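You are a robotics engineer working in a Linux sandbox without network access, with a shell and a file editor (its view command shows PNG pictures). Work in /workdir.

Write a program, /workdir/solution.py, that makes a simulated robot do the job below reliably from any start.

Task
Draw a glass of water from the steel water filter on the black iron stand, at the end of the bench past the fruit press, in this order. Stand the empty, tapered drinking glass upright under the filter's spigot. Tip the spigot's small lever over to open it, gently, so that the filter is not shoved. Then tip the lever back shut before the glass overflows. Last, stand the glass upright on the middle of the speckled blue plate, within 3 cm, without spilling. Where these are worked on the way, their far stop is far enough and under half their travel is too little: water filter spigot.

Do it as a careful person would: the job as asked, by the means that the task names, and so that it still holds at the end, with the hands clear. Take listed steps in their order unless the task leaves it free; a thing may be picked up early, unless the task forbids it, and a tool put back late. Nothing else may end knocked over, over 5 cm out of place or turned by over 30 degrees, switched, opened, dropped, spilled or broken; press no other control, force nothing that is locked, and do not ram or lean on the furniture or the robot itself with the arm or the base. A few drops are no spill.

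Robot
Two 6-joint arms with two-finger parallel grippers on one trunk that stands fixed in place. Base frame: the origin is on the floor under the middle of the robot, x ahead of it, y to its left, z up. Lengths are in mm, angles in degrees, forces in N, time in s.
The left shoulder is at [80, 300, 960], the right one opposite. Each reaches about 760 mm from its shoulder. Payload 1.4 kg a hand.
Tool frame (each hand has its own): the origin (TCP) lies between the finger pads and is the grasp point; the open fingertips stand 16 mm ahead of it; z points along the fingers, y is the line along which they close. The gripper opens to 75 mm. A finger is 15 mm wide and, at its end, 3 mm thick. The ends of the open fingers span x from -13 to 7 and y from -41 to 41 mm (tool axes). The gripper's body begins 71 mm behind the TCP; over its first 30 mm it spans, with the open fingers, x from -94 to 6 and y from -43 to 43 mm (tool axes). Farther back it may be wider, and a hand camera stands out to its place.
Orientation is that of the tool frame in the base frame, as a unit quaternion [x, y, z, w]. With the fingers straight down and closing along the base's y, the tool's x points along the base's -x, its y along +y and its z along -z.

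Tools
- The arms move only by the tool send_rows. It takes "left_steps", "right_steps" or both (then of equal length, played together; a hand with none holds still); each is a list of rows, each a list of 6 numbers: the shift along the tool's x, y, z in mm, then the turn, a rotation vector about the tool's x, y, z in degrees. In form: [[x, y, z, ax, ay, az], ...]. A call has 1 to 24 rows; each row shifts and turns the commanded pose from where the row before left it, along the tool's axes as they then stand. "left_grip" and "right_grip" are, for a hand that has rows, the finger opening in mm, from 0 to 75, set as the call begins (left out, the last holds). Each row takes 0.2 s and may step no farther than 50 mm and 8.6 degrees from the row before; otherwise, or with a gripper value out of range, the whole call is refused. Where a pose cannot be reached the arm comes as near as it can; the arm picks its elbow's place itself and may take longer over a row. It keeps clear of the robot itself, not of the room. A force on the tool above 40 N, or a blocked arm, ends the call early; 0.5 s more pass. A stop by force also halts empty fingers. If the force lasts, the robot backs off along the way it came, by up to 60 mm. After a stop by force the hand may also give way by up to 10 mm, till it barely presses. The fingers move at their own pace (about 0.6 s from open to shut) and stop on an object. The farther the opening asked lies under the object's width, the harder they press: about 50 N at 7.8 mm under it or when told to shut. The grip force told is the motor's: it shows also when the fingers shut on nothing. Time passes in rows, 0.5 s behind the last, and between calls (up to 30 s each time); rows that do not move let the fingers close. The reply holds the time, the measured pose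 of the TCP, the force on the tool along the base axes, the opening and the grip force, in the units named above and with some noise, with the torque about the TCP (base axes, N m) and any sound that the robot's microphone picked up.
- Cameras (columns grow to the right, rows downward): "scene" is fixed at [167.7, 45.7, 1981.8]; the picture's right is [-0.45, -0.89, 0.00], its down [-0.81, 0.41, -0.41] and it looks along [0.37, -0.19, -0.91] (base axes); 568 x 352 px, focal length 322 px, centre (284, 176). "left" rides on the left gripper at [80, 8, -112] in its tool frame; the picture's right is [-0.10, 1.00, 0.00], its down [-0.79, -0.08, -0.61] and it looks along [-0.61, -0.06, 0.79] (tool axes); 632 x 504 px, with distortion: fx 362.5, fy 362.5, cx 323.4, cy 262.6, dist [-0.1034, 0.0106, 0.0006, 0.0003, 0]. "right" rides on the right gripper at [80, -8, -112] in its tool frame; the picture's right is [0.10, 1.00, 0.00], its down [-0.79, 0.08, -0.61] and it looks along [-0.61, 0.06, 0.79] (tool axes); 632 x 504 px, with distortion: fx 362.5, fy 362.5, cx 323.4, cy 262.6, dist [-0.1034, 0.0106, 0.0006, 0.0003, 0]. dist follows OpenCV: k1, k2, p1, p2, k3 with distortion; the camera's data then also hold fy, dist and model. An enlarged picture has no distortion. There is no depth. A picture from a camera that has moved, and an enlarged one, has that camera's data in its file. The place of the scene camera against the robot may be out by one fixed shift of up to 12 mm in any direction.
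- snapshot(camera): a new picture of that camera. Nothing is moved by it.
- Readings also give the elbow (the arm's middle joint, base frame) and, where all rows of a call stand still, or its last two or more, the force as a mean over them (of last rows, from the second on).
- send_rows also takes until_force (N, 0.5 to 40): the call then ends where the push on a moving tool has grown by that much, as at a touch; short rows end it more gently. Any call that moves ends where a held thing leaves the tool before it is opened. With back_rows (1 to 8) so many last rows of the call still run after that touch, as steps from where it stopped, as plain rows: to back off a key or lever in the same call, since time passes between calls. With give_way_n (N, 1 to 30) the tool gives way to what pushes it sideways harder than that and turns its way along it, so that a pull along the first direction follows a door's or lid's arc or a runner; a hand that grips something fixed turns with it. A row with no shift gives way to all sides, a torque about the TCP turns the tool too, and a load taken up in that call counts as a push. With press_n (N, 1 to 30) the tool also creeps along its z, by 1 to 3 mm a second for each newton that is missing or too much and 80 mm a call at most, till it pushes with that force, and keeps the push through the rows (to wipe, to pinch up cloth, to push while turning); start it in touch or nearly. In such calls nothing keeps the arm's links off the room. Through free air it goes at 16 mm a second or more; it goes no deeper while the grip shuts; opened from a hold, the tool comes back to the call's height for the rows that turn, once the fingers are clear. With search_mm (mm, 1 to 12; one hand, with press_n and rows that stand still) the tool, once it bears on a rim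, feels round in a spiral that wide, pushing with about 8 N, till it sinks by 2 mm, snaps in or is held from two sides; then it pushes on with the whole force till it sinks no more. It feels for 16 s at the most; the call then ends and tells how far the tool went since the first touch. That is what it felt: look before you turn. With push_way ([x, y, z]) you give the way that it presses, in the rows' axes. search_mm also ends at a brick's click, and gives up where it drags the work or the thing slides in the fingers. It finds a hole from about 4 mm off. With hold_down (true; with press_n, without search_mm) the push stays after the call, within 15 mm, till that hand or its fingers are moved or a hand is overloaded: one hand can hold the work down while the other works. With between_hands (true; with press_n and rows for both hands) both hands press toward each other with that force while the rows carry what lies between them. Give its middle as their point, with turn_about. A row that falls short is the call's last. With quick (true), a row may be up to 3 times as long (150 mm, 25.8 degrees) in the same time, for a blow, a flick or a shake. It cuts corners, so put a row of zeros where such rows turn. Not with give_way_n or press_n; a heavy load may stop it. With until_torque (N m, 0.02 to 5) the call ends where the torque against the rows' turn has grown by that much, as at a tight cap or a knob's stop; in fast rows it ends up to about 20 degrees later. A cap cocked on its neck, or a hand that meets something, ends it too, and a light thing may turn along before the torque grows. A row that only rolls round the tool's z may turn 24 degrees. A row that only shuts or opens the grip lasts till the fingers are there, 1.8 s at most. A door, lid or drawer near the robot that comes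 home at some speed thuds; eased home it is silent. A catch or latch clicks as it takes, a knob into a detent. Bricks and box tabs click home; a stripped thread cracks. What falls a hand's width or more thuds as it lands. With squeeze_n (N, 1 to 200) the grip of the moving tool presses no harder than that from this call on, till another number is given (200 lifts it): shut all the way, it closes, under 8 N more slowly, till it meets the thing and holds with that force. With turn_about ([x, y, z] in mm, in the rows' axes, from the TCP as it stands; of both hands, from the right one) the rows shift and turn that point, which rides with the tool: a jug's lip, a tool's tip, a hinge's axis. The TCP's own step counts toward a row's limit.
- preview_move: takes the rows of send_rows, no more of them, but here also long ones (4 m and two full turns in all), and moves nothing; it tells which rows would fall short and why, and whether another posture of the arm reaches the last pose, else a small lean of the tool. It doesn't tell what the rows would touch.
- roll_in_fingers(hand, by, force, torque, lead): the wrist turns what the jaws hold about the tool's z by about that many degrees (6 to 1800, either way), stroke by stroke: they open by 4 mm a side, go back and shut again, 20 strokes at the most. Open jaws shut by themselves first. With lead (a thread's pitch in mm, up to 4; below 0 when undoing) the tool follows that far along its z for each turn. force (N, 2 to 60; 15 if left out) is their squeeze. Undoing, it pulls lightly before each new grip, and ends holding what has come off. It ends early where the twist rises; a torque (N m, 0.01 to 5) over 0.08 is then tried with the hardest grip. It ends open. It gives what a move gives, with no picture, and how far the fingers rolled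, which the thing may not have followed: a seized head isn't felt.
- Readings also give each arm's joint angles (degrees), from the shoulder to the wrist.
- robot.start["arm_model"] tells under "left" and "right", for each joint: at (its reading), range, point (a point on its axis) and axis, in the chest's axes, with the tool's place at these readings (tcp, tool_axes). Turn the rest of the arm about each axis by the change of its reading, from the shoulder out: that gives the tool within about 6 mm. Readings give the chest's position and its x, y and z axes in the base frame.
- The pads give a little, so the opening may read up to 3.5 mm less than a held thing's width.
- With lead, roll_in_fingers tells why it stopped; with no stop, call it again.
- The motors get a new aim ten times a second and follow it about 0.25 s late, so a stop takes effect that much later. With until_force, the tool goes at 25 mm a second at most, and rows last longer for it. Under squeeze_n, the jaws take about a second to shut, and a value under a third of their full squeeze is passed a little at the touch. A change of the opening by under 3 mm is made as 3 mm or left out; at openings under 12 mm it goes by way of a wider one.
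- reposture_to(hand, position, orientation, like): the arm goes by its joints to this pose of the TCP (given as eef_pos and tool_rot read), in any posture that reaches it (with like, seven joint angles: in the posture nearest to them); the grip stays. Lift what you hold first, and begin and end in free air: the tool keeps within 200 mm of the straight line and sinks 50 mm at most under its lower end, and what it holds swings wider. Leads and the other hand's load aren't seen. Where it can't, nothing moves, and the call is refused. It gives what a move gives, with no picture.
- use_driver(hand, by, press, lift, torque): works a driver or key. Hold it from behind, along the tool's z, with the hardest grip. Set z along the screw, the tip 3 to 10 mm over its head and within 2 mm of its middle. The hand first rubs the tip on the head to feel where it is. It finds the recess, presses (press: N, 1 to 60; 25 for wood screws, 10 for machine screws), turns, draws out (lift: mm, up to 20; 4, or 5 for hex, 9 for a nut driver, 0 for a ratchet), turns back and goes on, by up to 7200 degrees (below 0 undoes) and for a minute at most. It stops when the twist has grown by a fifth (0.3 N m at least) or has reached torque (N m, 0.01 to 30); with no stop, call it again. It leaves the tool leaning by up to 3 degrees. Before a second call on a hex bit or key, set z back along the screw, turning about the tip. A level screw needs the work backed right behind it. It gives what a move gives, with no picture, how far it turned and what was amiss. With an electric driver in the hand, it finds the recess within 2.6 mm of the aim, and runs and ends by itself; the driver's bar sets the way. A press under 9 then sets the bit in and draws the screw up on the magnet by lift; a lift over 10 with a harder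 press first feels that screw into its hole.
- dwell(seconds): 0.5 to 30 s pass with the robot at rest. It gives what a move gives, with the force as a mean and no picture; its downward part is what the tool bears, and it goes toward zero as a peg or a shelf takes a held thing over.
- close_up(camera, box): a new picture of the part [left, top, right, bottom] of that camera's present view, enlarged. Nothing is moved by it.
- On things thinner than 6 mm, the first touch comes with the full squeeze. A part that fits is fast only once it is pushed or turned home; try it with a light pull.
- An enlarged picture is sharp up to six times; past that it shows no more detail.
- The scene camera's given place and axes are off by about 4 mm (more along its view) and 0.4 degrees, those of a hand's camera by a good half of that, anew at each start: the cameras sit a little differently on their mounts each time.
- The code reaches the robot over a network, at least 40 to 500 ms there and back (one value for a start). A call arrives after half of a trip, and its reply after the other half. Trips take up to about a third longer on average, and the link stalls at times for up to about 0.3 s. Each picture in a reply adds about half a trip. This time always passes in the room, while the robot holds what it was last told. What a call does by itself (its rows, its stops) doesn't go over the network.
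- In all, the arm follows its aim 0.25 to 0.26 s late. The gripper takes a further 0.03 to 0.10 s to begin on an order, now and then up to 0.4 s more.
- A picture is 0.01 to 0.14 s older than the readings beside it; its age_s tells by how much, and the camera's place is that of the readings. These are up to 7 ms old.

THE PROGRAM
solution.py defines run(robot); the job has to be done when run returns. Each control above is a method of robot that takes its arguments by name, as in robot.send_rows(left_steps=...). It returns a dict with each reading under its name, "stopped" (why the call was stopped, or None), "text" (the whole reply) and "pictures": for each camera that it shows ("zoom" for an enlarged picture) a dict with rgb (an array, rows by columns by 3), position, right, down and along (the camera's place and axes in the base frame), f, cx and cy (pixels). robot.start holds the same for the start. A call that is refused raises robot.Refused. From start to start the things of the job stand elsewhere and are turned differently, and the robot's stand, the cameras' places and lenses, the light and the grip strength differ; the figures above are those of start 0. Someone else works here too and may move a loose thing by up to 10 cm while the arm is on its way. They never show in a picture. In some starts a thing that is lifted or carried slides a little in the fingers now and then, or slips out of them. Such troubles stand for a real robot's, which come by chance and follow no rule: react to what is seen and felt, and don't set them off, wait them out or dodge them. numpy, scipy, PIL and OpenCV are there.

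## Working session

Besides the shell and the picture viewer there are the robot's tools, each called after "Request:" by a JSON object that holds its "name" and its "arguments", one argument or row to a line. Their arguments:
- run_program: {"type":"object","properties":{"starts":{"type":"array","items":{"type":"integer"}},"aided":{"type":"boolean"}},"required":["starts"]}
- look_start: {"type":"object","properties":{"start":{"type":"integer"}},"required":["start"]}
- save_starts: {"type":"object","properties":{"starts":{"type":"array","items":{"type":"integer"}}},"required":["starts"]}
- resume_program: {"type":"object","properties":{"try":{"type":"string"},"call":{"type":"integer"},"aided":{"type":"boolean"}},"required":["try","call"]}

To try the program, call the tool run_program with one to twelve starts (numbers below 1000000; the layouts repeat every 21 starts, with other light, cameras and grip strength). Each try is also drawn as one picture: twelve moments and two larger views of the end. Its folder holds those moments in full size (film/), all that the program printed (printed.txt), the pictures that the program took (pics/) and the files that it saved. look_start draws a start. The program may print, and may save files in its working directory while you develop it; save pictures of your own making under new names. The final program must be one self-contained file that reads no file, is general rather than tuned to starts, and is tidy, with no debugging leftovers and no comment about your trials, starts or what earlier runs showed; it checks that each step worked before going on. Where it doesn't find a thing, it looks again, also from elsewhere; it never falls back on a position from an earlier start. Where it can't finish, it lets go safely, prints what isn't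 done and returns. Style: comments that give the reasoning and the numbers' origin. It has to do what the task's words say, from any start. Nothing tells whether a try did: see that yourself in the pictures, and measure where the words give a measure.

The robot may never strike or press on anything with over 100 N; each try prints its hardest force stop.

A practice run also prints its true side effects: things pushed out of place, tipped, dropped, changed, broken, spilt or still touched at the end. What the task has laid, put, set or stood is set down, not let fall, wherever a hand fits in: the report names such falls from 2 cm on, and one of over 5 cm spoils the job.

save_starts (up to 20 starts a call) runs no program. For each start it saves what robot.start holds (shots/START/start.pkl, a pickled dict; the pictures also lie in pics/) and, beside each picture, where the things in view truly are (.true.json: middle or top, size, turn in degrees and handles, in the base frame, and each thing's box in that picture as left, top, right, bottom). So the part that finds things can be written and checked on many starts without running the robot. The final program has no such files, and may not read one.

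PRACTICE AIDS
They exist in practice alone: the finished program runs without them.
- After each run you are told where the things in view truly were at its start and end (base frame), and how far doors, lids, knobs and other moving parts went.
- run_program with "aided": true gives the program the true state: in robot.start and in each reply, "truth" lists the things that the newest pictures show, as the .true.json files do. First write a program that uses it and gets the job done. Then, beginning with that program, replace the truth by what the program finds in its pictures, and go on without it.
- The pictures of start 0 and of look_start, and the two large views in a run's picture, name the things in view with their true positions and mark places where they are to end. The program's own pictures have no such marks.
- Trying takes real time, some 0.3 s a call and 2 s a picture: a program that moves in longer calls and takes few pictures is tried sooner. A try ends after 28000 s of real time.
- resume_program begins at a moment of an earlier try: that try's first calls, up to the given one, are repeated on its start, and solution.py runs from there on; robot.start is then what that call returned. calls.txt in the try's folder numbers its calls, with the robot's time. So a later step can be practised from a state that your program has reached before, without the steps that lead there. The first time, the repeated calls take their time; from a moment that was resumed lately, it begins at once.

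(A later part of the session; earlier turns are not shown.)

Request:
{"name": "run_program", "arguments": {
  "starts": [200,201,202,203,204,205,206,207,208,209,210,211]
}}

```text
start 200: the program ran to its end; ended at 203 s after 121 calls; force stops 0; side effects: none; picture: runs/029_start200/film.png
truly, at the start (base frame, mm): drinking glass middle [537.0, -266.0, 968.0], turned 7.0 degrees; spot under the filter spigot top [685.0, -450.0, 910.0], turned -90.0 degrees; water filter spigot middle [690.0, -450.0, 1116.0], turned to -0.0 degrees (shut 0.0, open 50.0); dinner plate middle [509.0, -24.0, 921.0], turned -88.0 degrees; mug middle [471.0, 381.0, 954.0], turned 180.0 degrees; coffee bean jar middle [500.0, 191.0, 960.0], turned 90.0 degrees; dent corn jar middle [500.0, 521.0, 960.0], turned 90.0 degrees; mug middle [610.0, 310.0, 954.0], turned 90.0 degrees; fifth bench cabinet drawer middle [644.0, -230.0, 755.0], slid to 0.0 (shut 0.0, open 410.0); fourth bench cabinet top drawer middle [644.0, 510.0, 755.0], slid to 0.0 (shut 0.0, open 410.0); coffee mill crank middle [675.0, 150.0, 1073.0], turned to 0.0 degrees (shut 0.0, open 360.0)
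truly, at the end (base frame, mm): drinking glass middle [505.0, -23.0, 973.0], turned 33.0 degrees; spot under the filter spigot top [685.0, -450.0, 910.0], turned -90.0 degrees; water filter spigot middle [691.0, -450.0, 1116.0], turned to 0.0 degrees (shut 0.0, open 50.0); dinner plate middle [509.0, -24.0, 921.0], turned -88.0 degrees; mug middle [471.0, 381.0, 954.0], turned 180.0 degrees; coffee bean jar middle [500.0, 191.0, 960.0], turned 90.0 degrees; dent corn jar middle [500.0, 521.0, 960.0], turned 90.0 degrees; mug middle [610.0, 310.0, 954.0], turned 90.0 degrees; coffee mill crank middle [675.0, 150.0, 1073.0], turned to 0.0 degrees (shut 0.0, open 360.0)
truly, parts that move: water filter spigot turns from 0 (shut) to 50 (open) degrees: -0 at the start, -0 to 50 on the way, 0 at the end; fifth bench cabinet drawer slides from 0 (shut) to 410 (open) mm: 0 at the start, 0 to 0 on the way, 0 at the end; fourth bench cabinet top drawer slides from 0 (shut) to 410 (open) mm: 0 at the start, 0 to 0 on the way, 0 at the end; coffee mill crank turns from 0 (shut) to 360 (open) degrees: 0 at the start, 0 to 0 on the way, 0 at the end; fruit press lever turns from 0 (shut) to 75 (open) degrees: 0 at the start, 0 to 0 on the way, 0 at the end; grain mill crank turns from 0 (shut) to 360 (open) degrees: 0 at the start, 0 to 0 on the way, 0 at the end
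The glass holds about 235 ml.
The glass stands 5 mm from the plate's middle.

start 201: the program ran to its end; ended at 202 s after 131 calls; force stops 0; side effects: none; picture: runs/029_start201/film.png
truly, at the start (base frame, mm): drinking glass middle [601.0, -103.0, 968.0], turned -108.0 degrees; spot under the filter spigot top [685.0, -450.0, 910.0], turned -90.0 degrees; dinner plate middle [528.0, 141.0, 921.0], turned 82.0 degrees; coffee bean jar middle [500.0, 376.0, 960.0], turned 90.0 degrees; mug middle [471.0, 566.0, 954.0], turned 180.0 degrees; mug middle [610.0, 495.0, 954.0], turned 90.0 degrees; fifth bench cabinet drawer middle [644.0, -230.0, 755.0], slid to 0.0 (shut 0.0, open 410.0); fourth bench cabinet top drawer middle [644.0, 510.0, 755.0], slid to 0.0 (shut 0.0, open 410.0); coffee mill crank middle [675.0, 150.0, 1073.0], turned to 0.0 degrees (shut 0.0, open 360.0)
truly, at the end (base frame, mm): drinking glass middle [526.0, 140.0, 973.0], turned -84.0 degrees; spot under the filter spigot top [685.0, -450.0, 910.0], turned -90.0 degrees; dinner plate middle [528.0, 141.0, 921.0], turned 82.0 degrees; coffee bean jar middle [500.0, 376.0, 960.0], turned 90.0 degrees; mug middle [471.0, 566.0, 954.0], turned 180.0 degrees; mug middle [610.0, 495.0, 954.0], turned 90.0 degrees; coffee mill crank middle [675.0, 150.0, 1073.0], turned to 0.0 degrees (shut 0.0, open 360.0); grain mill crank middle [687.0, 480.0, 1091.0], turned to 0.0 degrees (shut 0.0, open 360.0); baseboard heater thermostat dial middle [30.0, -597.0, 1215.0], turned to 0.0 degrees (shut 0.0, open 240.0)
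truly, parts that move: fifth bench cabinet drawer slides from 0 (shut) to 410 (open) mm: 0 at the start, 0 to 0 on the way, 0 at the end; fourth bench cabinet top drawer slides from 0 (shut) to 410 (open) mm: 0 at the start, 0 to 0 on the way, 0 at the end; coffee mill crank turns from 0 (shut) to 360 (open) degrees: 0 at the start, 0 to 0 on the way, 0 at the end; water filter spigot turns from 0 (shut) to 50 (open) degrees: -0 at the start, -0 to -0 on the way, 0 at the end; baseboard heater thermostat dial turns from 0 (shut) to 240 (open) degrees: 0 at the start, 0 to 0 on the way, 0 at the end; fruit press lever turns from 0 (shut) to 75 (open) degrees: 0 at the start, 0 to 0 on the way, 0 at the end; grain mill crank turns from 0 (shut) to 360 (open) degrees: 0 at the start, 0 to 0 on the way, 0 at the end
The glass holds about 226 ml.
The glass stands 2 mm from the plate's middle.

start 202: the program ran to its end; ended at 169 s after 124 calls; force stops 0; side effects: none; picture: runs/029_start202/film.png
truly, at the start (base frame, mm): drinking glass middle [485.0, -352.0, 968.0], turned 179.0 degrees; spot under the filter spigot top [685.0, -450.0, 910.0], turned -90.0 degrees; dinner plate middle [516.0, -48.0, 921.0], turned -104.0 degrees; coffee bean jar middle [500.0, 271.0, 960.0], turned 90.0 degrees; mug middle [471.0, 461.0, 954.0], turned 180.0 degrees; mug middle [610.0, 390.0, 954.0], turned 90.0 degrees; dent corn jar middle [500.0, 601.0, 960.0], turned 90.0 degrees; fifth bench cabinet drawer middle [644.0, -230.0, 755.0], slid to 0.0 (shut 0.0, open 410.0); fourth bench cabinet top drawer middle [644.0, 510.0, 755.0], slid to 0.0 (shut 0.0, open 410.0); coffee mill crank middle [675.0, 150.0, 1073.0], turned to 0.0 degrees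 (shut 0.0, open 360.0); venison cube middle [486.0, 706.0, 930.0], turned 90.0 degrees
truly, at the end (base frame, mm): drinking glass middle [513.0, -49.0, 973.0], turned -147.0 degrees; spot under the filter spigot top [685.0, -450.0, 910.0], turned -90.0 degrees; dinner plate middle [516.0, -48.0, 921.0], turned -104.0 degrees; coffee bean jar middle [500.0, 271.0, 960.0], turned 90.0 degrees; mug middle [471.0, 461.0, 954.0], turned 180.0 degrees; mug middle [610.0, 390.0, 954.0], turned 90.0 degrees; dent corn jar middle [500.0, 601.0, 960.0], turned 90.0 degrees; coffee mill crank middle [675.0, 150.0, 1073.0], turned to 0.0 degrees (shut 0.0, open 360.0); grain mill crank middle [687.0, 480.0, 1091.0], turned to 0.0 degrees (shut 0.0, open 360.0); baseboard heater thermostat dial middle [30.0, -597.0, 1215.0], turned to 0.0 degrees (shut 0.0, open 240.0)
truly, parts that move: fifth bench cabinet drawer slides from 0 (shut) to 410 (open) mm: 0 at the start, 0 to 0 on the way, 0 at the end; fourth bench cabinet top drawer slides from 0 (shut) to 410 (open) mm: 0 at the start, 0 to 0 on the way, 0 at the end; coffee mill crank turns from 0 (shut) to 360 (open) degrees: 0 at the start, 0 to 0 on the way, 0 at the end; water filter spigot turns from 0 (shut) to 50 (open) degrees: -0 at the start, -0 to -0 on the way, 0 at the end; baseboard heater thermostat dial turns from 0 (shut) to 240 (open) degrees: 0 at the start, 0 to 0 on the way, 0 at the end; fruit press lever turns from 0 (shut) to 75 (open) degrees: 0 at the start, 0 to 0 on the way, 0 at the end; grain mill crank turns from 0 (shut) to 360 (open) degrees: 0 at the start, 0 to 0 on the way, 0 at the end
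The glass holds about 226 ml.
The glass stands 3 mm from the plate's middle.

start 203: the program ran to its end; ended at 242 s after 189 calls; force stops 0; side effects: none; picture: runs/029_start203/film.png
truly, at the start (base frame, mm): drinking glass middle [542.0, -98.0, 968.0], turned 73.0 degrees; spot under the filter spigot top [685.0, -450.0, 910.0], turned -90.0 degrees; dinner plate middle [560.0, 92.0, 921.0], turned -6.0 degrees; coffee bean jar middle [500.0, 346.0, 960.0], turned 90.0 degrees; mug middle [471.0, 536.0, 954.0], turned 180.0 degrees; mug middle [610.0, 465.0, 954.0], turned 90.0 degrees; fifth bench cabinet drawer middle [644.0, -230.0, 755.0], slid to 0.0 (shut 0.0, open 410.0); fourth bench cabinet top drawer middle [644.0, 510.0, 755.0], slid to 0.0 (shut 0.0, open 410.0); coffee mill crank middle [675.0, 150.0, 1073.0], turned to 0.0 degrees (shut 0.0, open 360.0)
truly, at the end (base frame, mm): drinking glass middle [558.0, 91.0, 973.0], turned 75.0 degrees; spot under the filter spigot top [685.0, -450.0, 910.0], turned -90.0 degrees; dinner plate middle [560.0, 92.0, 921.0], turned -6.0 degrees; coffee bean jar middle [500.0, 346.0, 960.0], turned 90.0 degrees; mug middle [471.0, 536.0, 954.0], turned 180.0 degrees; mug middle [610.0, 465.0, 954.0], turned 90.0 degrees; coffee mill crank middle [675.0, 150.0, 1073.0], turned to 0.0 degrees (shut 0.0, open 360.0)
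truly, parts that move: fifth bench cabinet drawer slides from 0 (shut) to 410 (open) mm: 0 at the start, 0 to 0 on the way, 0 at the end; fourth bench cabinet top drawer slides from 0 (shut) to 410 (open) mm: 0 at the start, 0 to 0 on the way, 0 at the end; coffee mill crank turns from 0 (shut) to 360 (open) degrees: 0 at the start, 0 to 0 on the way, 0 at the end; water filter spigot turns from 0 (shut) to 50 (open) degrees: -0 at the start, -0 to -0 on the way, 0 at the end; fruit press lever turns from 0 (shut) to 75 (open) degrees: 0 at the start, 0 to 0 on the way, 0 at the end; grain mill crank turns from 0 (shut) to 360 (open) degrees: 0 at the start, 0 to 0 on the way, 0 at the end
Trouble: the glass has slid in the fingers
Trouble: the glass has slid in the fingers
The glass holds about 216 ml.
The glass stands 2 mm from the plate's middle.

start 204: the program ran to its end; ended at 195 s after 125 calls; force stops 0; side effects: none; picture: runs/029_start204/film.png
truly, at the start (base frame, mm): drinking glass middle [488.0, -257.0, 968.0], turned -38.0 degrees; spot under the filter spigot top [685.0, -450.0, 910.0], turned -90.0 degrees; dinner plate middle [499.0, 5.0, 921.0], turned 178.0 degrees; mug middle [471.0, 380.0, 954.0], turned 180.0 degrees; coffee bean jar middle [500.0, 190.0, 960.0], turned 90.0 degrees; dent corn jar middle [500.0, 520.0, 960.0], turned 90.0 degrees; mug middle [610.0, 309.0, 954.0], turned 90.0 degrees; fifth bench cabinet drawer middle [644.0, -230.0, 755.0], slid to 0.0 (shut 0.0, open 410.0); fourth bench cabinet top drawer middle [644.0, 510.0, 755.0], slid to 0.0 (shut 0.0, open 410.0); coffee mill crank middle [675.0, 150.0, 1073.0], turned to 0.0 degrees (shut 0.0, open 360.0)
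truly, at the end (base frame, mm): drinking glass middle [494.0, 3.0, 973.0], turned 2.0 degrees; spot under the filter spigot top [685.0, -450.0, 910.0], turned -90.0 degrees; dinner plate middle [499.0, 5.0, 921.0], turned 178.0 degrees; mug middle [471.0, 380.0, 954.0], turned 180.0 degrees; coffee bean jar middle [500.0, 190.0, 960.0], turned 90.0 degrees; dent corn jar middle [500.0, 520.0, 960.0], turned 90.0 degrees; mug middle [610.0, 309.0, 954.0], turned 90.0 degrees; coffee mill crank middle [675.0, 150.0, 1073.0], turned to 0.0 degrees (shut 0.0, open 360.0); baseboard heater thermostat dial middle [30.0, -597.0, 1215.0], turned to 0.0 degrees (shut 0.0, open 240.0)
truly, parts that move: fifth bench cabinet drawer slides from 0 (shut) to 410 (open) mm: 0 at the start, 0 to 0 on the way, 0 at the end; fourth bench cabinet top drawer slides from 0 (shut) to 410 (open) mm: 0 at the start, 0 to 0 on the way, 0 at the end; coffee mill crank turns from 0 (shut) to 360 (open) degrees: 0 at the start, 0 to 0 on the way, 0 at the end; water filter spigot turns from 0 (shut) to 50 (open) degrees: -0 at the start, -0 to -0 on the way, 0 at the end; baseboard heater thermostat dial turns from 0 (shut) to 240 (open) degrees: 0 at the start, 0 to 0 on the way, 0 at the end; fruit press lever turns from 0 (shut) to 75 (open) degrees: 0 at the start, 0 to 0 on the way, 0 at the end; grain mill crank turns from 0 (shut) to 360 (open) degrees: 0 at the start, 0 to 0 on the way, 0 at the end
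The glass holds about 216 ml.
The glass stands 6 mm from the plate's middle.

start 205: the program ran to its end; ended at 196 s after 158 calls; force stops 0; side effects: none; picture: runs/029_start205/film.png
truly, at the start (base frame, mm): drinking glass middle [613.0, -290.0, 968.0], turned 112.0 degrees; spot under the filter spigot top [685.0, -450.0, 910.0], turned -90.0 degrees; dinner plate middle [541.0, 7.0, 921.0], turned -22.0 degrees; coffee bean jar middle [500.0, 310.0, 960.0], turned 90.0 degrees; mug middle [471.0, 500.0, 954.0], turned 180.0 degrees; mug middle [610.0, 429.0, 954.0], turned 90.0 degrees; fifth bench cabinet drawer middle [644.0, -230.0, 755.0], slid to 0.0 (shut 0.0, open 410.0); fourth bench cabinet top drawer middle [644.0, 510.0, 755.0], slid to 0.0 (shut 0.0, open 410.0); coffee mill crank middle [675.0, 150.0, 1073.0], turned to 0.0 degrees (shut 0.0, open 360.0)
truly, at the end (base frame, mm): drinking glass middle [539.0, 6.0, 973.0], turned 140.0 degrees; spot under the filter spigot top [685.0, -450.0, 910.0], turned -90.0 degrees; dinner plate middle [541.0, 7.0, 921.0], turned -22.0 degrees; coffee bean jar middle [500.0, 310.0, 960.0], turned 90.0 degrees; mug middle [471.0, 500.0, 954.0], turned 180.0 degrees; mug middle [610.0, 429.0, 954.0], turned 90.0 degrees; coffee mill crank middle [675.0, 150.0, 1073.0], turned to 0.0 degrees (shut 0.0, open 360.0); baseboard heater thermostat dial middle [30.0, -597.0, 1215.0], turned to 0.0 degrees (shut 0.0, open 240.0)
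truly, parts that move: fifth bench cabinet drawer slides from 0 (shut) to 410 (open) mm: 0 at the start, 0 to 0 on the way, 0 at the end; fourth bench cabinet top drawer slides from 0 (shut) to 410 (open) mm: 0 at the start, 0 to 0 on the way, 0 at the end; coffee mill crank turns from 0 (shut) to 360 (open) degrees: 0 at the start, 0 to 0 on the way, 0 at the end; water filter spigot turns from 0 (shut) to 50 (open) degrees: -0 at the start, -0 to -0 on the way, 0 at the end; baseboard heater thermostat dial turns from 0 (shut) to 240 (open) degrees: 0 at the start, 0 to 0 on the way, 0 at the end; fruit press lever turns from 0 (shut) to 75 (open) degrees: 0 at the start, 0 to 0 on the way, 0 at the end; grain mill crank turns from 0 (shut) to 360 (open) degrees: 0 at the start, 0 to 0 on the way, 0 at the end
Trouble: the glass is no longer where the hand was going
The glass holds about 223 ml.
The glass stands 2 mm from the plate's middle.

start 206: the program ran to its end; ended at 179 s after 132 calls; force stops 0; side effects: none; picture: runs/029_start206/film.png
truly, at the start (base frame, mm): drinking glass middle [345.0, -260.0, 968.0], turned -56.0 degrees; spot under the filter spigot top [585.0, -450.0, 910.0], turned -90.0 degrees; water filter spigot middle [590.0, -450.0, 1116.0], turned to -0.0 degrees (shut 0.0, open 50.0); dinner plate middle [516.0, 56.0, 921.0], turned -119.0 degrees; coffee bean jar middle [400.0, 390.0, 960.0], turned 90.0 degrees; mug middle [510.0, 509.0, 954.0], turned 90.0 degrees; mug middle [371.0, 580.0, 954.0], turned 180.0 degrees; coffee mill crank middle [575.0, 150.0, 1073.0], turned to 0.0 degrees (shut 0.0, open 360.0); grain mill crank middle [587.0, 480.0, 1091.0], turned to 0.0 degrees (shut 0.0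, open 360.0); fourth bench cabinet top drawer middle [544.0, 510.0, 755.0], slid to 0.0 (shut 0.0, open 410.0)
truly, at the end (base frame, mm): drinking glass middle [514.0, 53.0, 973.0], turned 31.0 degrees; spot under the filter spigot top [585.0, -450.0, 910.0], turned -90.0 degrees; water filter spigot middle [590.0, -449.0, 1116.0], turned to 0.0 degrees (shut 0.0, open 50.0); dinner plate middle [516.0, 56.0, 921.0], turned -119.0 degrees; coffee bean jar middle [400.0, 390.0, 960.0], turned 90.0 degrees; coffee mill crank middle [575.0, 150.0, 1073.0], turned to 0.0 degrees (shut 0.0, open 360.0); mug middle [510.0, 509.0, 954.0], turned 90.0 degrees; grain mill crank middle [587.0, 480.0, 1091.0], turned to 0.0 degrees (shut 0.0, open 360.0); mug middle [371.0, 580.0, 954.0], turned 180.0 degrees; fifth bench cabinet drawer middle [544.0, -230.0, 755.0], slid to 0.0 (shut 0.0, open 410.0); water filter middle [705.0, -450.0, 1154.0], turned -90.0 degrees
truly, parts that move: water filter spigot turns from 0 (shut) to 50 (open) degrees: -0 at the start, -0 to 50 on the way, 0 at the end; coffee mill crank turns from 0 (shut) to 360 (open) degrees: 0 at the start, 0 to 0 on the way, 0 at the end; grain mill crank turns from 0 (shut) to 360 (open) degrees: 0 at the start, 0 to 0 on the way, 0 at the end; fourth bench cabinet top drawer slides from 0 (shut) to 410 (open) mm: 0 at the start, 0 to 0 on the way, 0 at the end; fruit press lever turns from 0 (shut) to 75 (open) degrees: 0 at the start, 0 to 0 on the way, 0 at the end; fifth bench cabinet drawer slides from 0 (shut) to 410 (open) mm: 0 at the start, 0 to 0 on the way, 0 at the end
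The glass holds about 226 ml.
The glass stands 5 mm from the plate's middle.

start 207: the program ran to its end; ended at 168 s after 121 calls; force stops 0; side effects: none; picture: runs/029_start207/film.png
truly, at the start (base frame, mm): drinking glass middle [473.0, -395.0, 968.0], turned 4.0 degrees; spot under the filter spigot top [685.0, -450.0, 910.0], turned -90.0 degrees; dinner plate middle [597.0, 34.0, 921.0], turned 82.0 degrees; coffee bean jar middle [500.0, 285.0, 960.0], turned 90.0 degrees; mug middle [471.0, 475.0, 954.0], turned 180.0 degrees; mug middle [610.0, 404.0, 954.0], turned 90.0 degrees; fifth bench cabinet drawer middle [644.0, -230.0, 755.0], slid to 0.0 (shut 0.0, open 410.0); dent corn jar middle [500.0, 615.0, 960.0], turned 90.0 degrees; fourth bench cabinet top drawer middle [644.0, 510.0, 755.0], slid to 0.0 (shut 0.0, open 410.0); coffee mill crank middle [675.0, 150.0, 1073.0], turned to 0.0 degrees (shut 0.0, open 360.0)
truly, at the end (base frame, mm): drinking glass middle [597.0, 33.0, 973.0], turned 41.0 degrees; spot under the filter spigot top [685.0, -450.0, 910.0], turned -90.0 degrees; dinner plate middle [597.0, 34.0, 921.0], turned 82.0 degrees; coffee bean jar middle [500.0, 285.0, 960.0], turned 90.0 degrees; mug middle [471.0, 475.0, 954.0], turned 180.0 degrees; mug middle [610.0, 404.0, 954.0], turned 90.0 degrees; coffee mill crank middle [675.0, 150.0, 1073.0], turned to 0.0 degrees (shut 0.0, open 360.0); dent corn jar middle [500.0, 615.0, 960.0], turned 90.0 degrees; grain mill crank middle [687.0, 480.0, 1091.0], turned to 0.0 degrees (shut 0.0, open 360.0); baseboard heater thermostat dial middle [30.0, -597.0, 1215.0], turned to 0.0 degrees (shut 0.0, open 240.0)
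truly, parts that move: fifth bench cabinet drawer slides from 0 (shut) to 410 (open) mm: 0 at the start, 0 to 0 on the way, 0 at the end; fourth bench cabinet top drawer slides from 0 (shut) to 410 (open) mm: 0 at the start, 0 to 0 on the way, 0 at the end; coffee mill crank turns from 0 (shut) to 360 (open) degrees: 0 at the start, 0 to 0 on the way, 0 at the end; water filter spigot turns from 0 (shut) to 50 (open) degrees: -0 at the start, -0 to -0 on the way, 0 at the end; baseboard heater thermostat dial turns from 0 (shut) to 240 (open) degrees: 0 at the start, 0 to 0 on the way, 0 at the end; fruit press lever turns from 0 (shut) to 75 (open) degrees: 0 at the start, 0 to 0 on the way, 0 at the end; grain mill crank turns from 0 (shut) to 360 (open) degrees: 0 at the start, 0 to 0 on the way, 0 at the end
The glass holds about 216 ml.
The glass stands 1 mm from the plate's middle.

start 208: the program ran to its end; ended at 322 s after 191 calls; force stops 0; side effects: none; picture: runs/029_start208/film.png
truly, at the start (base frame, mm): drinking glass middle [541.0, -426.0, 968.0], turned -157.0 degrees; spot under the filter spigot top [685.0, -450.0, 910.0], turned -90.0 degrees; dinner plate middle [499.0, -32.0, 921.0], turned -2.0 degrees; mug middle [471.0, 348.0, 954.0], turned 180.0 degrees; coffee bean jar middle [500.0, 158.0, 960.0], turned 90.0 degrees; dent corn jar middle [500.0, 488.0, 960.0], turned 90.0 degrees; mug middle [610.0, 277.0, 954.0], turned 90.0 degrees; meat bowl middle [500.0, 608.0, 933.0], turned 90.0 degrees; fifth bench cabinet drawer middle [644.0, -230.0, 755.0], slid to 0.0 (shut 0.0, open 410.0); fourth bench cabinet top drawer middle [644.0, 510.0, 755.0], slid to 0.0 (shut 0.0, open 410.0); coffee mill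 crank middle [675.0, 150.0, 1073.0], turned to 0.0 degrees (shut 0.0, open 360.0)
truly, at the end (base frame, mm): drinking glass middle [495.0, -32.0, 973.0], turned -113.0 degrees; spot under the filter spigot top [685.0, -450.0, 910.0], turned -90.0 degrees; dinner plate middle [499.0, -32.0, 921.0], turned -2.0 degrees; mug middle [471.0, 348.0, 954.0], turned 180.0 degrees; coffee bean jar middle [500.0, 158.0, 960.0], turned 90.0 degrees; dent corn jar middle [500.0, 488.0, 960.0], turned 90.0 degrees; mug middle [610.0, 277.0, 954.0], turned 90.0 degrees; coffee mill crank middle [675.0, 150.0, 1073.0], turned to 0.0 degrees (shut 0.0, open 360.0); meat bowl middle [500.0, 608.0, 933.0], turned 90.0 degrees; grain mill crank middle [687.0, 480.0, 1091.0], turned to 0.0 degrees (shut 0.0, open 360.0); baseboard heater thermostat dial middle [30.0, -597.0, 1215.0], turned to 0.0 degrees (shut 0.0, open 240.0)
truly, parts that move: fifth bench cabinet drawer slides from 0 (shut) to 410 (open) mm: 0 at the start, 0 to 0 on the way, 0 at the end; fourth bench cabinet top drawer slides from 0 (shut) to 410 (open) mm: 0 at the start, 0 to 0 on the way, 0 at the end; coffee mill crank turns from 0 (shut) to 360 (open) degrees: 0 at the start, 0 to 0 on the way, 0 at the end; water filter spigot turns from 0 (shut) to 50 (open) degrees: -0 at the start, -0 to -0 on the way, 0 at the end; baseboard heater thermostat dial turns from 0 (shut) to 240 (open) degrees: 0 at the start, 0 to 0 on the way, 0 at the end; fruit press lever turns from 0 (shut) to 75 (open) degrees: 0 at the start, 0 to 0 on the way, 0 at the end; grain mill crank turns from 0 (shut) to 360 (open) degrees: 0 at the start, 0 to 0 on the way, 0 at the end
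Trouble: the glass has slid in the fingers
Trouble: the glass has slid in the fingers
The glass holds about 213 ml.
The glass stands 5 mm from the plate's middle.

start 209: the program ran to its end; ended at 163 s after 122 calls; force stops 0; side effects: none; picture: runs/029_start209/film.png
truly, at the start (base frame, mm): drinking glass middle [488.0, -261.0, 968.0], turned -30.0 degrees; spot under the filter spigot top [685.0, -450.0, 910.0], turned -90.0 degrees; dinner plate middle [505.0, -21.0, 921.0], turned 88.0 degrees; mug middle [471.0, 367.0, 954.0], turned 180.0 degrees; coffee bean jar middle [500.0, 177.0, 960.0], turned 90.0 degrees; dent corn jar middle [500.0, 507.0, 960.0], turned 90.0 degrees; mug middle [610.0, 296.0, 954.0], turned 90.0 degrees; fifth bench cabinet drawer middle [644.0, -230.0, 755.0], slid to 0.0 (shut 0.0, open 410.0); fourth bench cabinet top drawer middle [644.0, 510.0, 755.0], slid to 0.0 (shut 0.0, open 410.0); coffee mill crank middle [675.0, 150.0, 1073.0], turned to 0.0 degrees (shut 0.0, open 360.0)
truly, at the end (base frame, mm): drinking glass middle [502.0, -21.0, 973.0], turned -3.0 degrees; spot under the filter spigot top [685.0, -450.0, 910.0], turned -90.0 degrees; dinner plate middle [505.0, -21.0, 921.0], turned 88.0 degrees; mug middle [471.0, 367.0, 954.0], turned 180.0 degrees; coffee bean jar middle [500.0, 177.0, 960.0], turned 90.0 degrees; dent corn jar middle [500.0, 507.0, 960.0], turned 90.0 degrees; mug middle [610.0, 296.0, 954.0], turned 90.0 degrees; coffee mill crank middle [675.0, 150.0, 1073.0], turned to 0.0 degrees (shut 0.0, open 360.0); baseboard heater thermostat dial middle [30.0, -597.0, 1215.0], turned to 0.0 degrees (shut 0.0, open 240.0)
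truly, parts that move: fifth bench cabinet drawer slides from 0 (shut) to 410 (open) mm: 0 at the start, 0 to 0 on the way, 0 at the end; fourth bench cabinet top drawer slides from 0 (shut) to 410 (open) mm: 0 at the start, 0 to 0 on the way, 0 at the end; coffee mill crank turns from 0 (shut) to 360 (open) degrees: 0 at the start, 0 to 0 on the way, 0 at the end; water filter spigot turns from 0 (shut) to 50 (open) degrees: -0 at the start, -0 to -0 on the way, 0 at the end; baseboard heater thermostat dial turns from 0 (shut) to 240 (open) degrees: 0 at the start, 0 to 0 on the way, 0 at the end; fruit press lever turns from 0 (shut) to 75 (open) degrees: 0 at the start, 0 to 0 on the way, 0 at the end; grain mill crank turns from 0 (shut) to 360 (open) degrees: 0 at the start, 0 to 0 on the way, 0 at the end
The glass holds about 216 ml.
The glass stands 3 mm from the plate's middle.

start 210: the program ran to its end; ended at 181 s after 131 calls; force stops 0; side effects: none; picture: runs/029_start210/film.png
truly, at the start (base frame, mm): drinking glass middle [553.0, -144.0, 968.0], turned -28.0 degrees; spot under the filter spigot top [685.0, -450.0, 910.0], turned -90.0 degrees; dinner plate middle [520.0, 86.0, 921.0], turned 23.0 degrees; coffee bean jar middle [500.0, 341.0, 960.0], turned 90.0 degrees; mug middle [471.0, 531.0, 954.0], turned 180.0 degrees; mug middle [610.0, 460.0, 954.0], turned 90.0 degrees; fifth bench cabinet drawer middle [644.0, -230.0, 755.0], slid to 0.0 (shut 0.0, open 410.0); fourth bench cabinet top drawer middle [644.0, 510.0, 755.0], slid to 0.0 (shut 0.0, open 410.0); coffee mill crank middle [675.0, 150.0, 1073.0], turned to 0.0 degrees (shut 0.0, open 360.0)
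truly, at the end (base frame, mm): drinking glass middle [518.0, 82.0, 973.0], turned -4.0 degrees; spot under the filter spigot top [685.0, -450.0, 910.0], turned -90.0 degrees; dinner plate middle [520.0, 86.0, 921.0], turned 22.0 degrees; coffee bean jar middle [500.0, 341.0, 960.0], turned 90.0 degrees; mug middle [471.0, 531.0, 954.0], turned 180.0 degrees; mug middle [610.0, 460.0, 954.0], turned 90.0 degrees; coffee mill crank middle [675.0, 150.0, 1073.0], turned to 0.0 degrees (shut 0.0, open 360.0); grain mill crank middle [687.0, 480.0, 1091.0], turned to 0.0 degrees (shut 0.0, open 360.0)
truly, parts that move: fifth bench cabinet drawer slides from 0 (shut) to 410 (open) mm: 0 at the start, 0 to 0 on the way, 0 at the end; fourth bench cabinet top drawer slides from 0 (shut) to 410 (open) mm: 0 at the start, 0 to 0 on the way, 0 at the end; coffee mill crank turns from 0 (shut) to 360 (open) degrees: 0 at the start, 0 to 0 on the way, 0 at the end; water filter spigot turns from 0 (shut) to 50 (open) degrees: -0 at the start, -0 to -0 on the way, 0 at the end; fruit press lever turns from 0 (shut) to 75 (open) degrees: 0 at the start, 0 to 0 on the way, 0 at the end; grain mill crank turns from 0 (shut) to 360 (open) degrees: 0 at the start, 0 to 0 on the way, 0 at the end
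The glass holds about 216 ml.
The glass stands 3 mm from the plate's middle.

start 211: the program ran to its end; ended at 280 s after 215 calls; force stops 0; side effects: none; picture: runs/029_start211/film.png
truly, at the start (base frame, mm): drinking glass middle [536.0, -243.0, 968.0], turned 88.0 degrees; spot under the filter spigot top [685.0, -450.0, 910.0], turned -90.0 degrees; water filter spigot middle [690.0, -450.0, 1116.0], turned to -0.0 degrees (shut 0.0, open 50.0); dinner plate middle [501.0, -8.0, 921.0], turned 172.0 degrees; mug middle [471.0, 360.0, 954.0], turned 180.0 degrees; coffee bean jar middle [500.0, 170.0, 960.0], turned 90.0 degrees; dent corn jar middle [500.0, 500.0, 960.0], turned 90.0 degrees; fifth bench cabinet drawer middle [644.0, -230.0, 755.0], slid to 0.0 (shut 0.0, open 410.0); fourth bench cabinet top drawer middle [644.0, 510.0, 755.0], slid to 0.0 (shut 0.0, open 410.0)
truly, at the end (base frame, mm): drinking glass middle [497.0, -12.0, 973.0], turned 141.0 degrees; spot under the filter spigot top [685.0, -450.0, 910.0], turned -90.0 degrees; water filter spigot middle [690.0, -450.0, 1116.0], turned to 0.0 degrees (shut 0.0, open 50.0); dinner plate middle [501.0, -8.0, 921.0], turned 172.0 degrees; mug middle [471.0, 360.0, 954.0], turned 180.0 degrees; coffee bean jar middle [500.0, 170.0, 960.0], turned 90.0 degrees; dent corn jar middle [500.0, 500.0, 960.0], turned 90.0 degrees; mug middle [610.0, 289.0, 954.0], turned 90.0 degrees; coffee mill crank middle [675.0, 150.0, 1073.0], turned to 0.0 degrees (shut 0.0, open 360.0)
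truly, parts that move: water filter spigot turns from 0 (shut) to 50 (open) degrees: -0 at the start, -0 to 50 on the way, 0 at the end; fifth bench cabinet drawer slides from 0 (shut) to 410 (open) mm: 0 at the start, 0 to 0 on the way, 0 at the end; fourth bench cabinet top drawer slides from 0 (shut) to 410 (open) mm: 0 at the start, 0 to 0 on the way, 0 at the end; fruit press lever turns from 0 (shut) to 75 (open) degrees: 0 at the start, 0 to 0 on the way, 0 at the end; coffee mill crank turns from 0 (shut) to 360 (open) degrees: 0 at the start, 0 to 0 on the way, 0 at the end; grain mill crank turns from 0 (shut) to 360 (open) degrees: 0 at the start, 0 to 0 on the way, 0 at the end
Trouble: the glass has slid in the fingers
Trouble: the glass has slid in the fingers
The glass holds about 226 ml.
Trouble: the glass has slid in the fingers
The glass stands 7 mm from the plate's middle.
```

```bash
cd /workdir; md5sum solution.py; ls runs | tail -13; ls runs/029_start205; ls runs/029_start205/pics | head -80 | tr '\n' ' '; echo; head -40 runs/029_start205/calls.txt | cut -c1-140; cat dev/mont.py
```

```text
9076c68f5fddfc7bfb94fad230caf304  solution.py
028_start127
029_start200
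029_start201
029_start202
029_start203
029_start204
029_start205
029_start206
029_start207
029_start208
029_start209
029_start210
029_start211
calls.txt
film
film.png
pics
printed.txt
solution.py
000_left.json 000_left.png 000_right.json 000_right.png 000_scene.json 000_scene.png 001_scene.json 001_scene.png 002_zoom.json 002_zoom.png 003_scene.json 003_scene.png 004_zoom.json 004_zoom.png 005_scene.json 005_scene.png 009_zoom.json 009_zoom.png 010_zoom.json 010_zoom.png 012_right.json 012_right.png 013_zoom.json 013_zoom.png 016_zoom.json 016_zoom.png 025_zoom.json 025_zoom.png 026_zoom.json 026_zoom.png 028_right.json 028_right.png 029_zoom.json 029_zoom.png 032_right.json 032_right.png 033_zoom.json 033_zoom.png 035_zoom.json 035_zoom.png 042_zoom.json 042_zoom.png 046_zoom.json 046_zoom.png 048_right.json 048_right.png 053_right.json 053_right.png 055_right.json 055_right.png 058_right.json 058_right.png 060_right.json 060_right.png 063_right.json 063_right.png 065_right.json 065_right.png 069_right.json 069_right.png 071_right.json 071_right.png 074_right.json 074_right.png 076_right.json 076_right.png 088_zoom.json 088_zoom.png 089_zoom.json 089_zoom.png 090_zoom.json 090_zoom.png 094_zoom.json 094_zoom.png 096_zoom.json 096_zoom.png 100_zoom.json 100_zoom.png 101_zoom.json 101_zoom.png 
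1 0.2 s snapshot
2 0.4 s close_up
3 0.9 s snapshot
4 1.3 s close_up
5 1.9 s snapshot
6 5.2 s send_rows
7 8.6 s send_rows
8 8.7 s close_up
9 9.4 s close_up
10 12.3 s send_rows
11 12.3 s snapshot
12 12.7 s close_up
13 15.5 s send_rows
14 15.5 s close_up
15 16.9 s send_rows
16 19.6 s send_rows
17 22.6 s send_rows
18 23.6 s send_rows
19 25.3 s send_rows
20 27.7 s send_rows
21 27.8 s close_up
22 28.6 s close_up
23 31.6 s send_rows
24 31.7 s snapshot
25 32.0 s close_up
26 33.9 s send_rows
27 34.0 s snapshot
28 34.3 s close_up
29 36.8 s send_rows
30 36.9 s close_up
31 38.9 s send_rows
32 39.9 s send_rows
33 40.8 s send_rows
34 41.8 s send_rows
35 42.8 s send_rows
36 42.8 s close_up
37 45.0 s send_rows
38 45.9 s send_rows
39 46.0 s close_up
40 47.7 s send_rows
import sys,cv2,numpy as np
def mont(ims,cols,out,size=None):
    if size: ims=[cv2.resize(i,size,interpolation=cv2.INTER_AREA if i.shape[1]>size[0] else cv2.INTER_CUBIC) for i in ims]
    h=max(i.shape[0] for i in ims); w=max(i.shape[1] for i in ims)
    ims=[cv2.copyMakeBorder(i,0,h-i.shape[0],0,w-i.shape[1],0) for i in ims]
    while len(ims)%cols: ims.append(np.zeros_like(ims[0]))
    cv2.imwrite(out,np.vstack([np.hstack(ims[j:j+cols]) for j in range(0,len(ims),cols)]))
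if __name__=='__main__':
    cols=int(sys.argv[1]); ims=[]
    for f in sys.argv[2:]:
        im=cv2.imread(f)
        if 'right' in f or 'left' in f: im=im[::-1,::-1].copy()
        cv2.putText(im,f.split('/')[-1][:-4],(5,18),0,0.5,(0,255,255),1); ims.append(im)
    mont(ims,cols,'/workdir/v/m.png')
```

View /workdir/runs/029_start205/film.png

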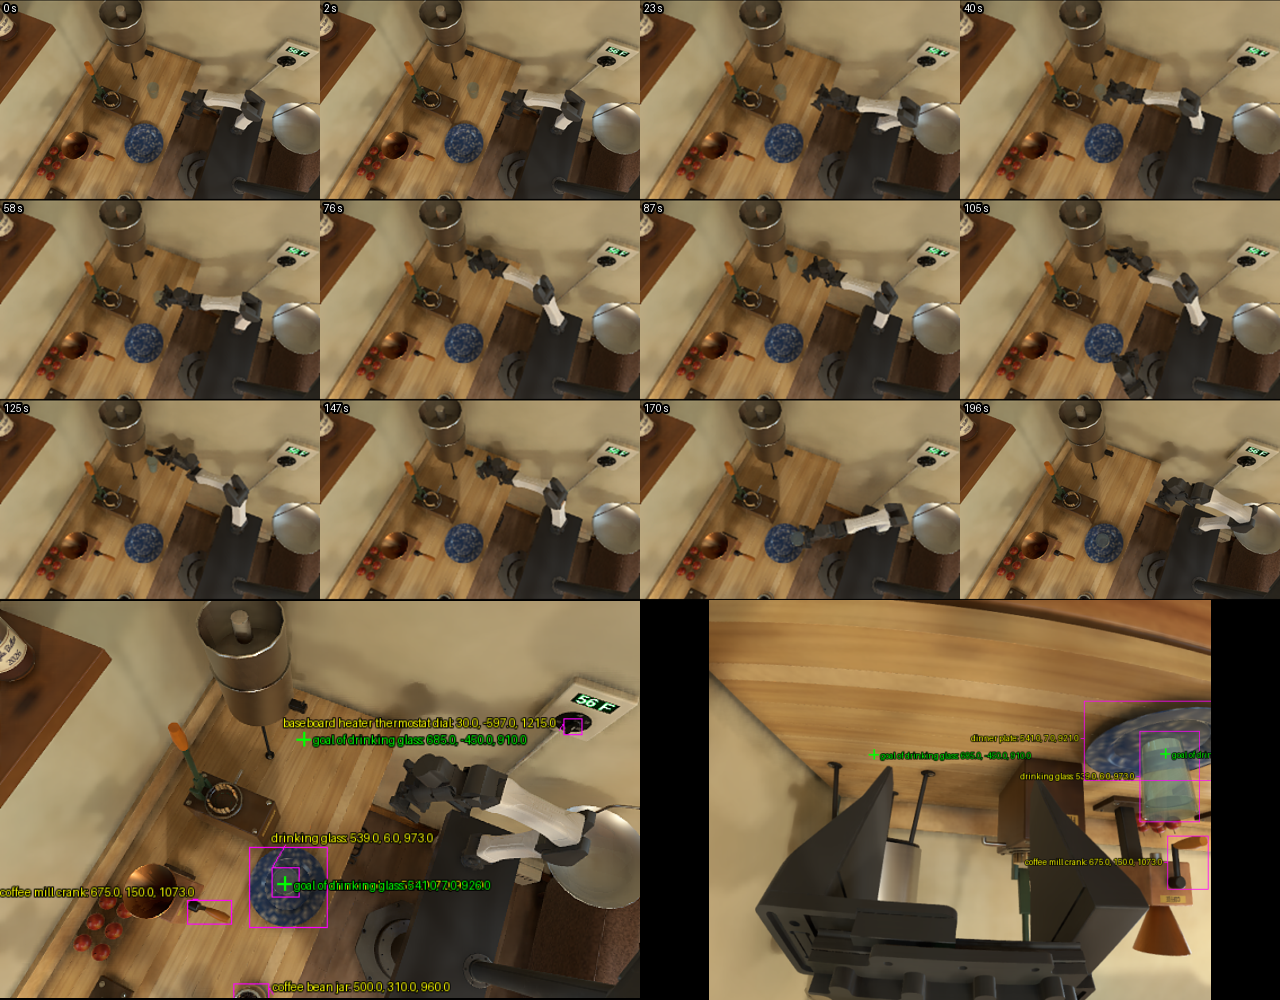

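```bash
cd /workdir; md5sum solution.py; wc -l solution.py; ls runs | tail -20
```

```text
9076c68f5fddfc7bfb94fad230caf304  solution.py
1399 solution.py
027_start85
027_start89
027_start92
027_start98
028_start105
028_start110
028_start113
028_start127
029_start200
029_start201
029_start202
029_start203
029_start204
029_start205
029_start206
029_start207
029_start208
029_start209
029_start210
029_start211
```

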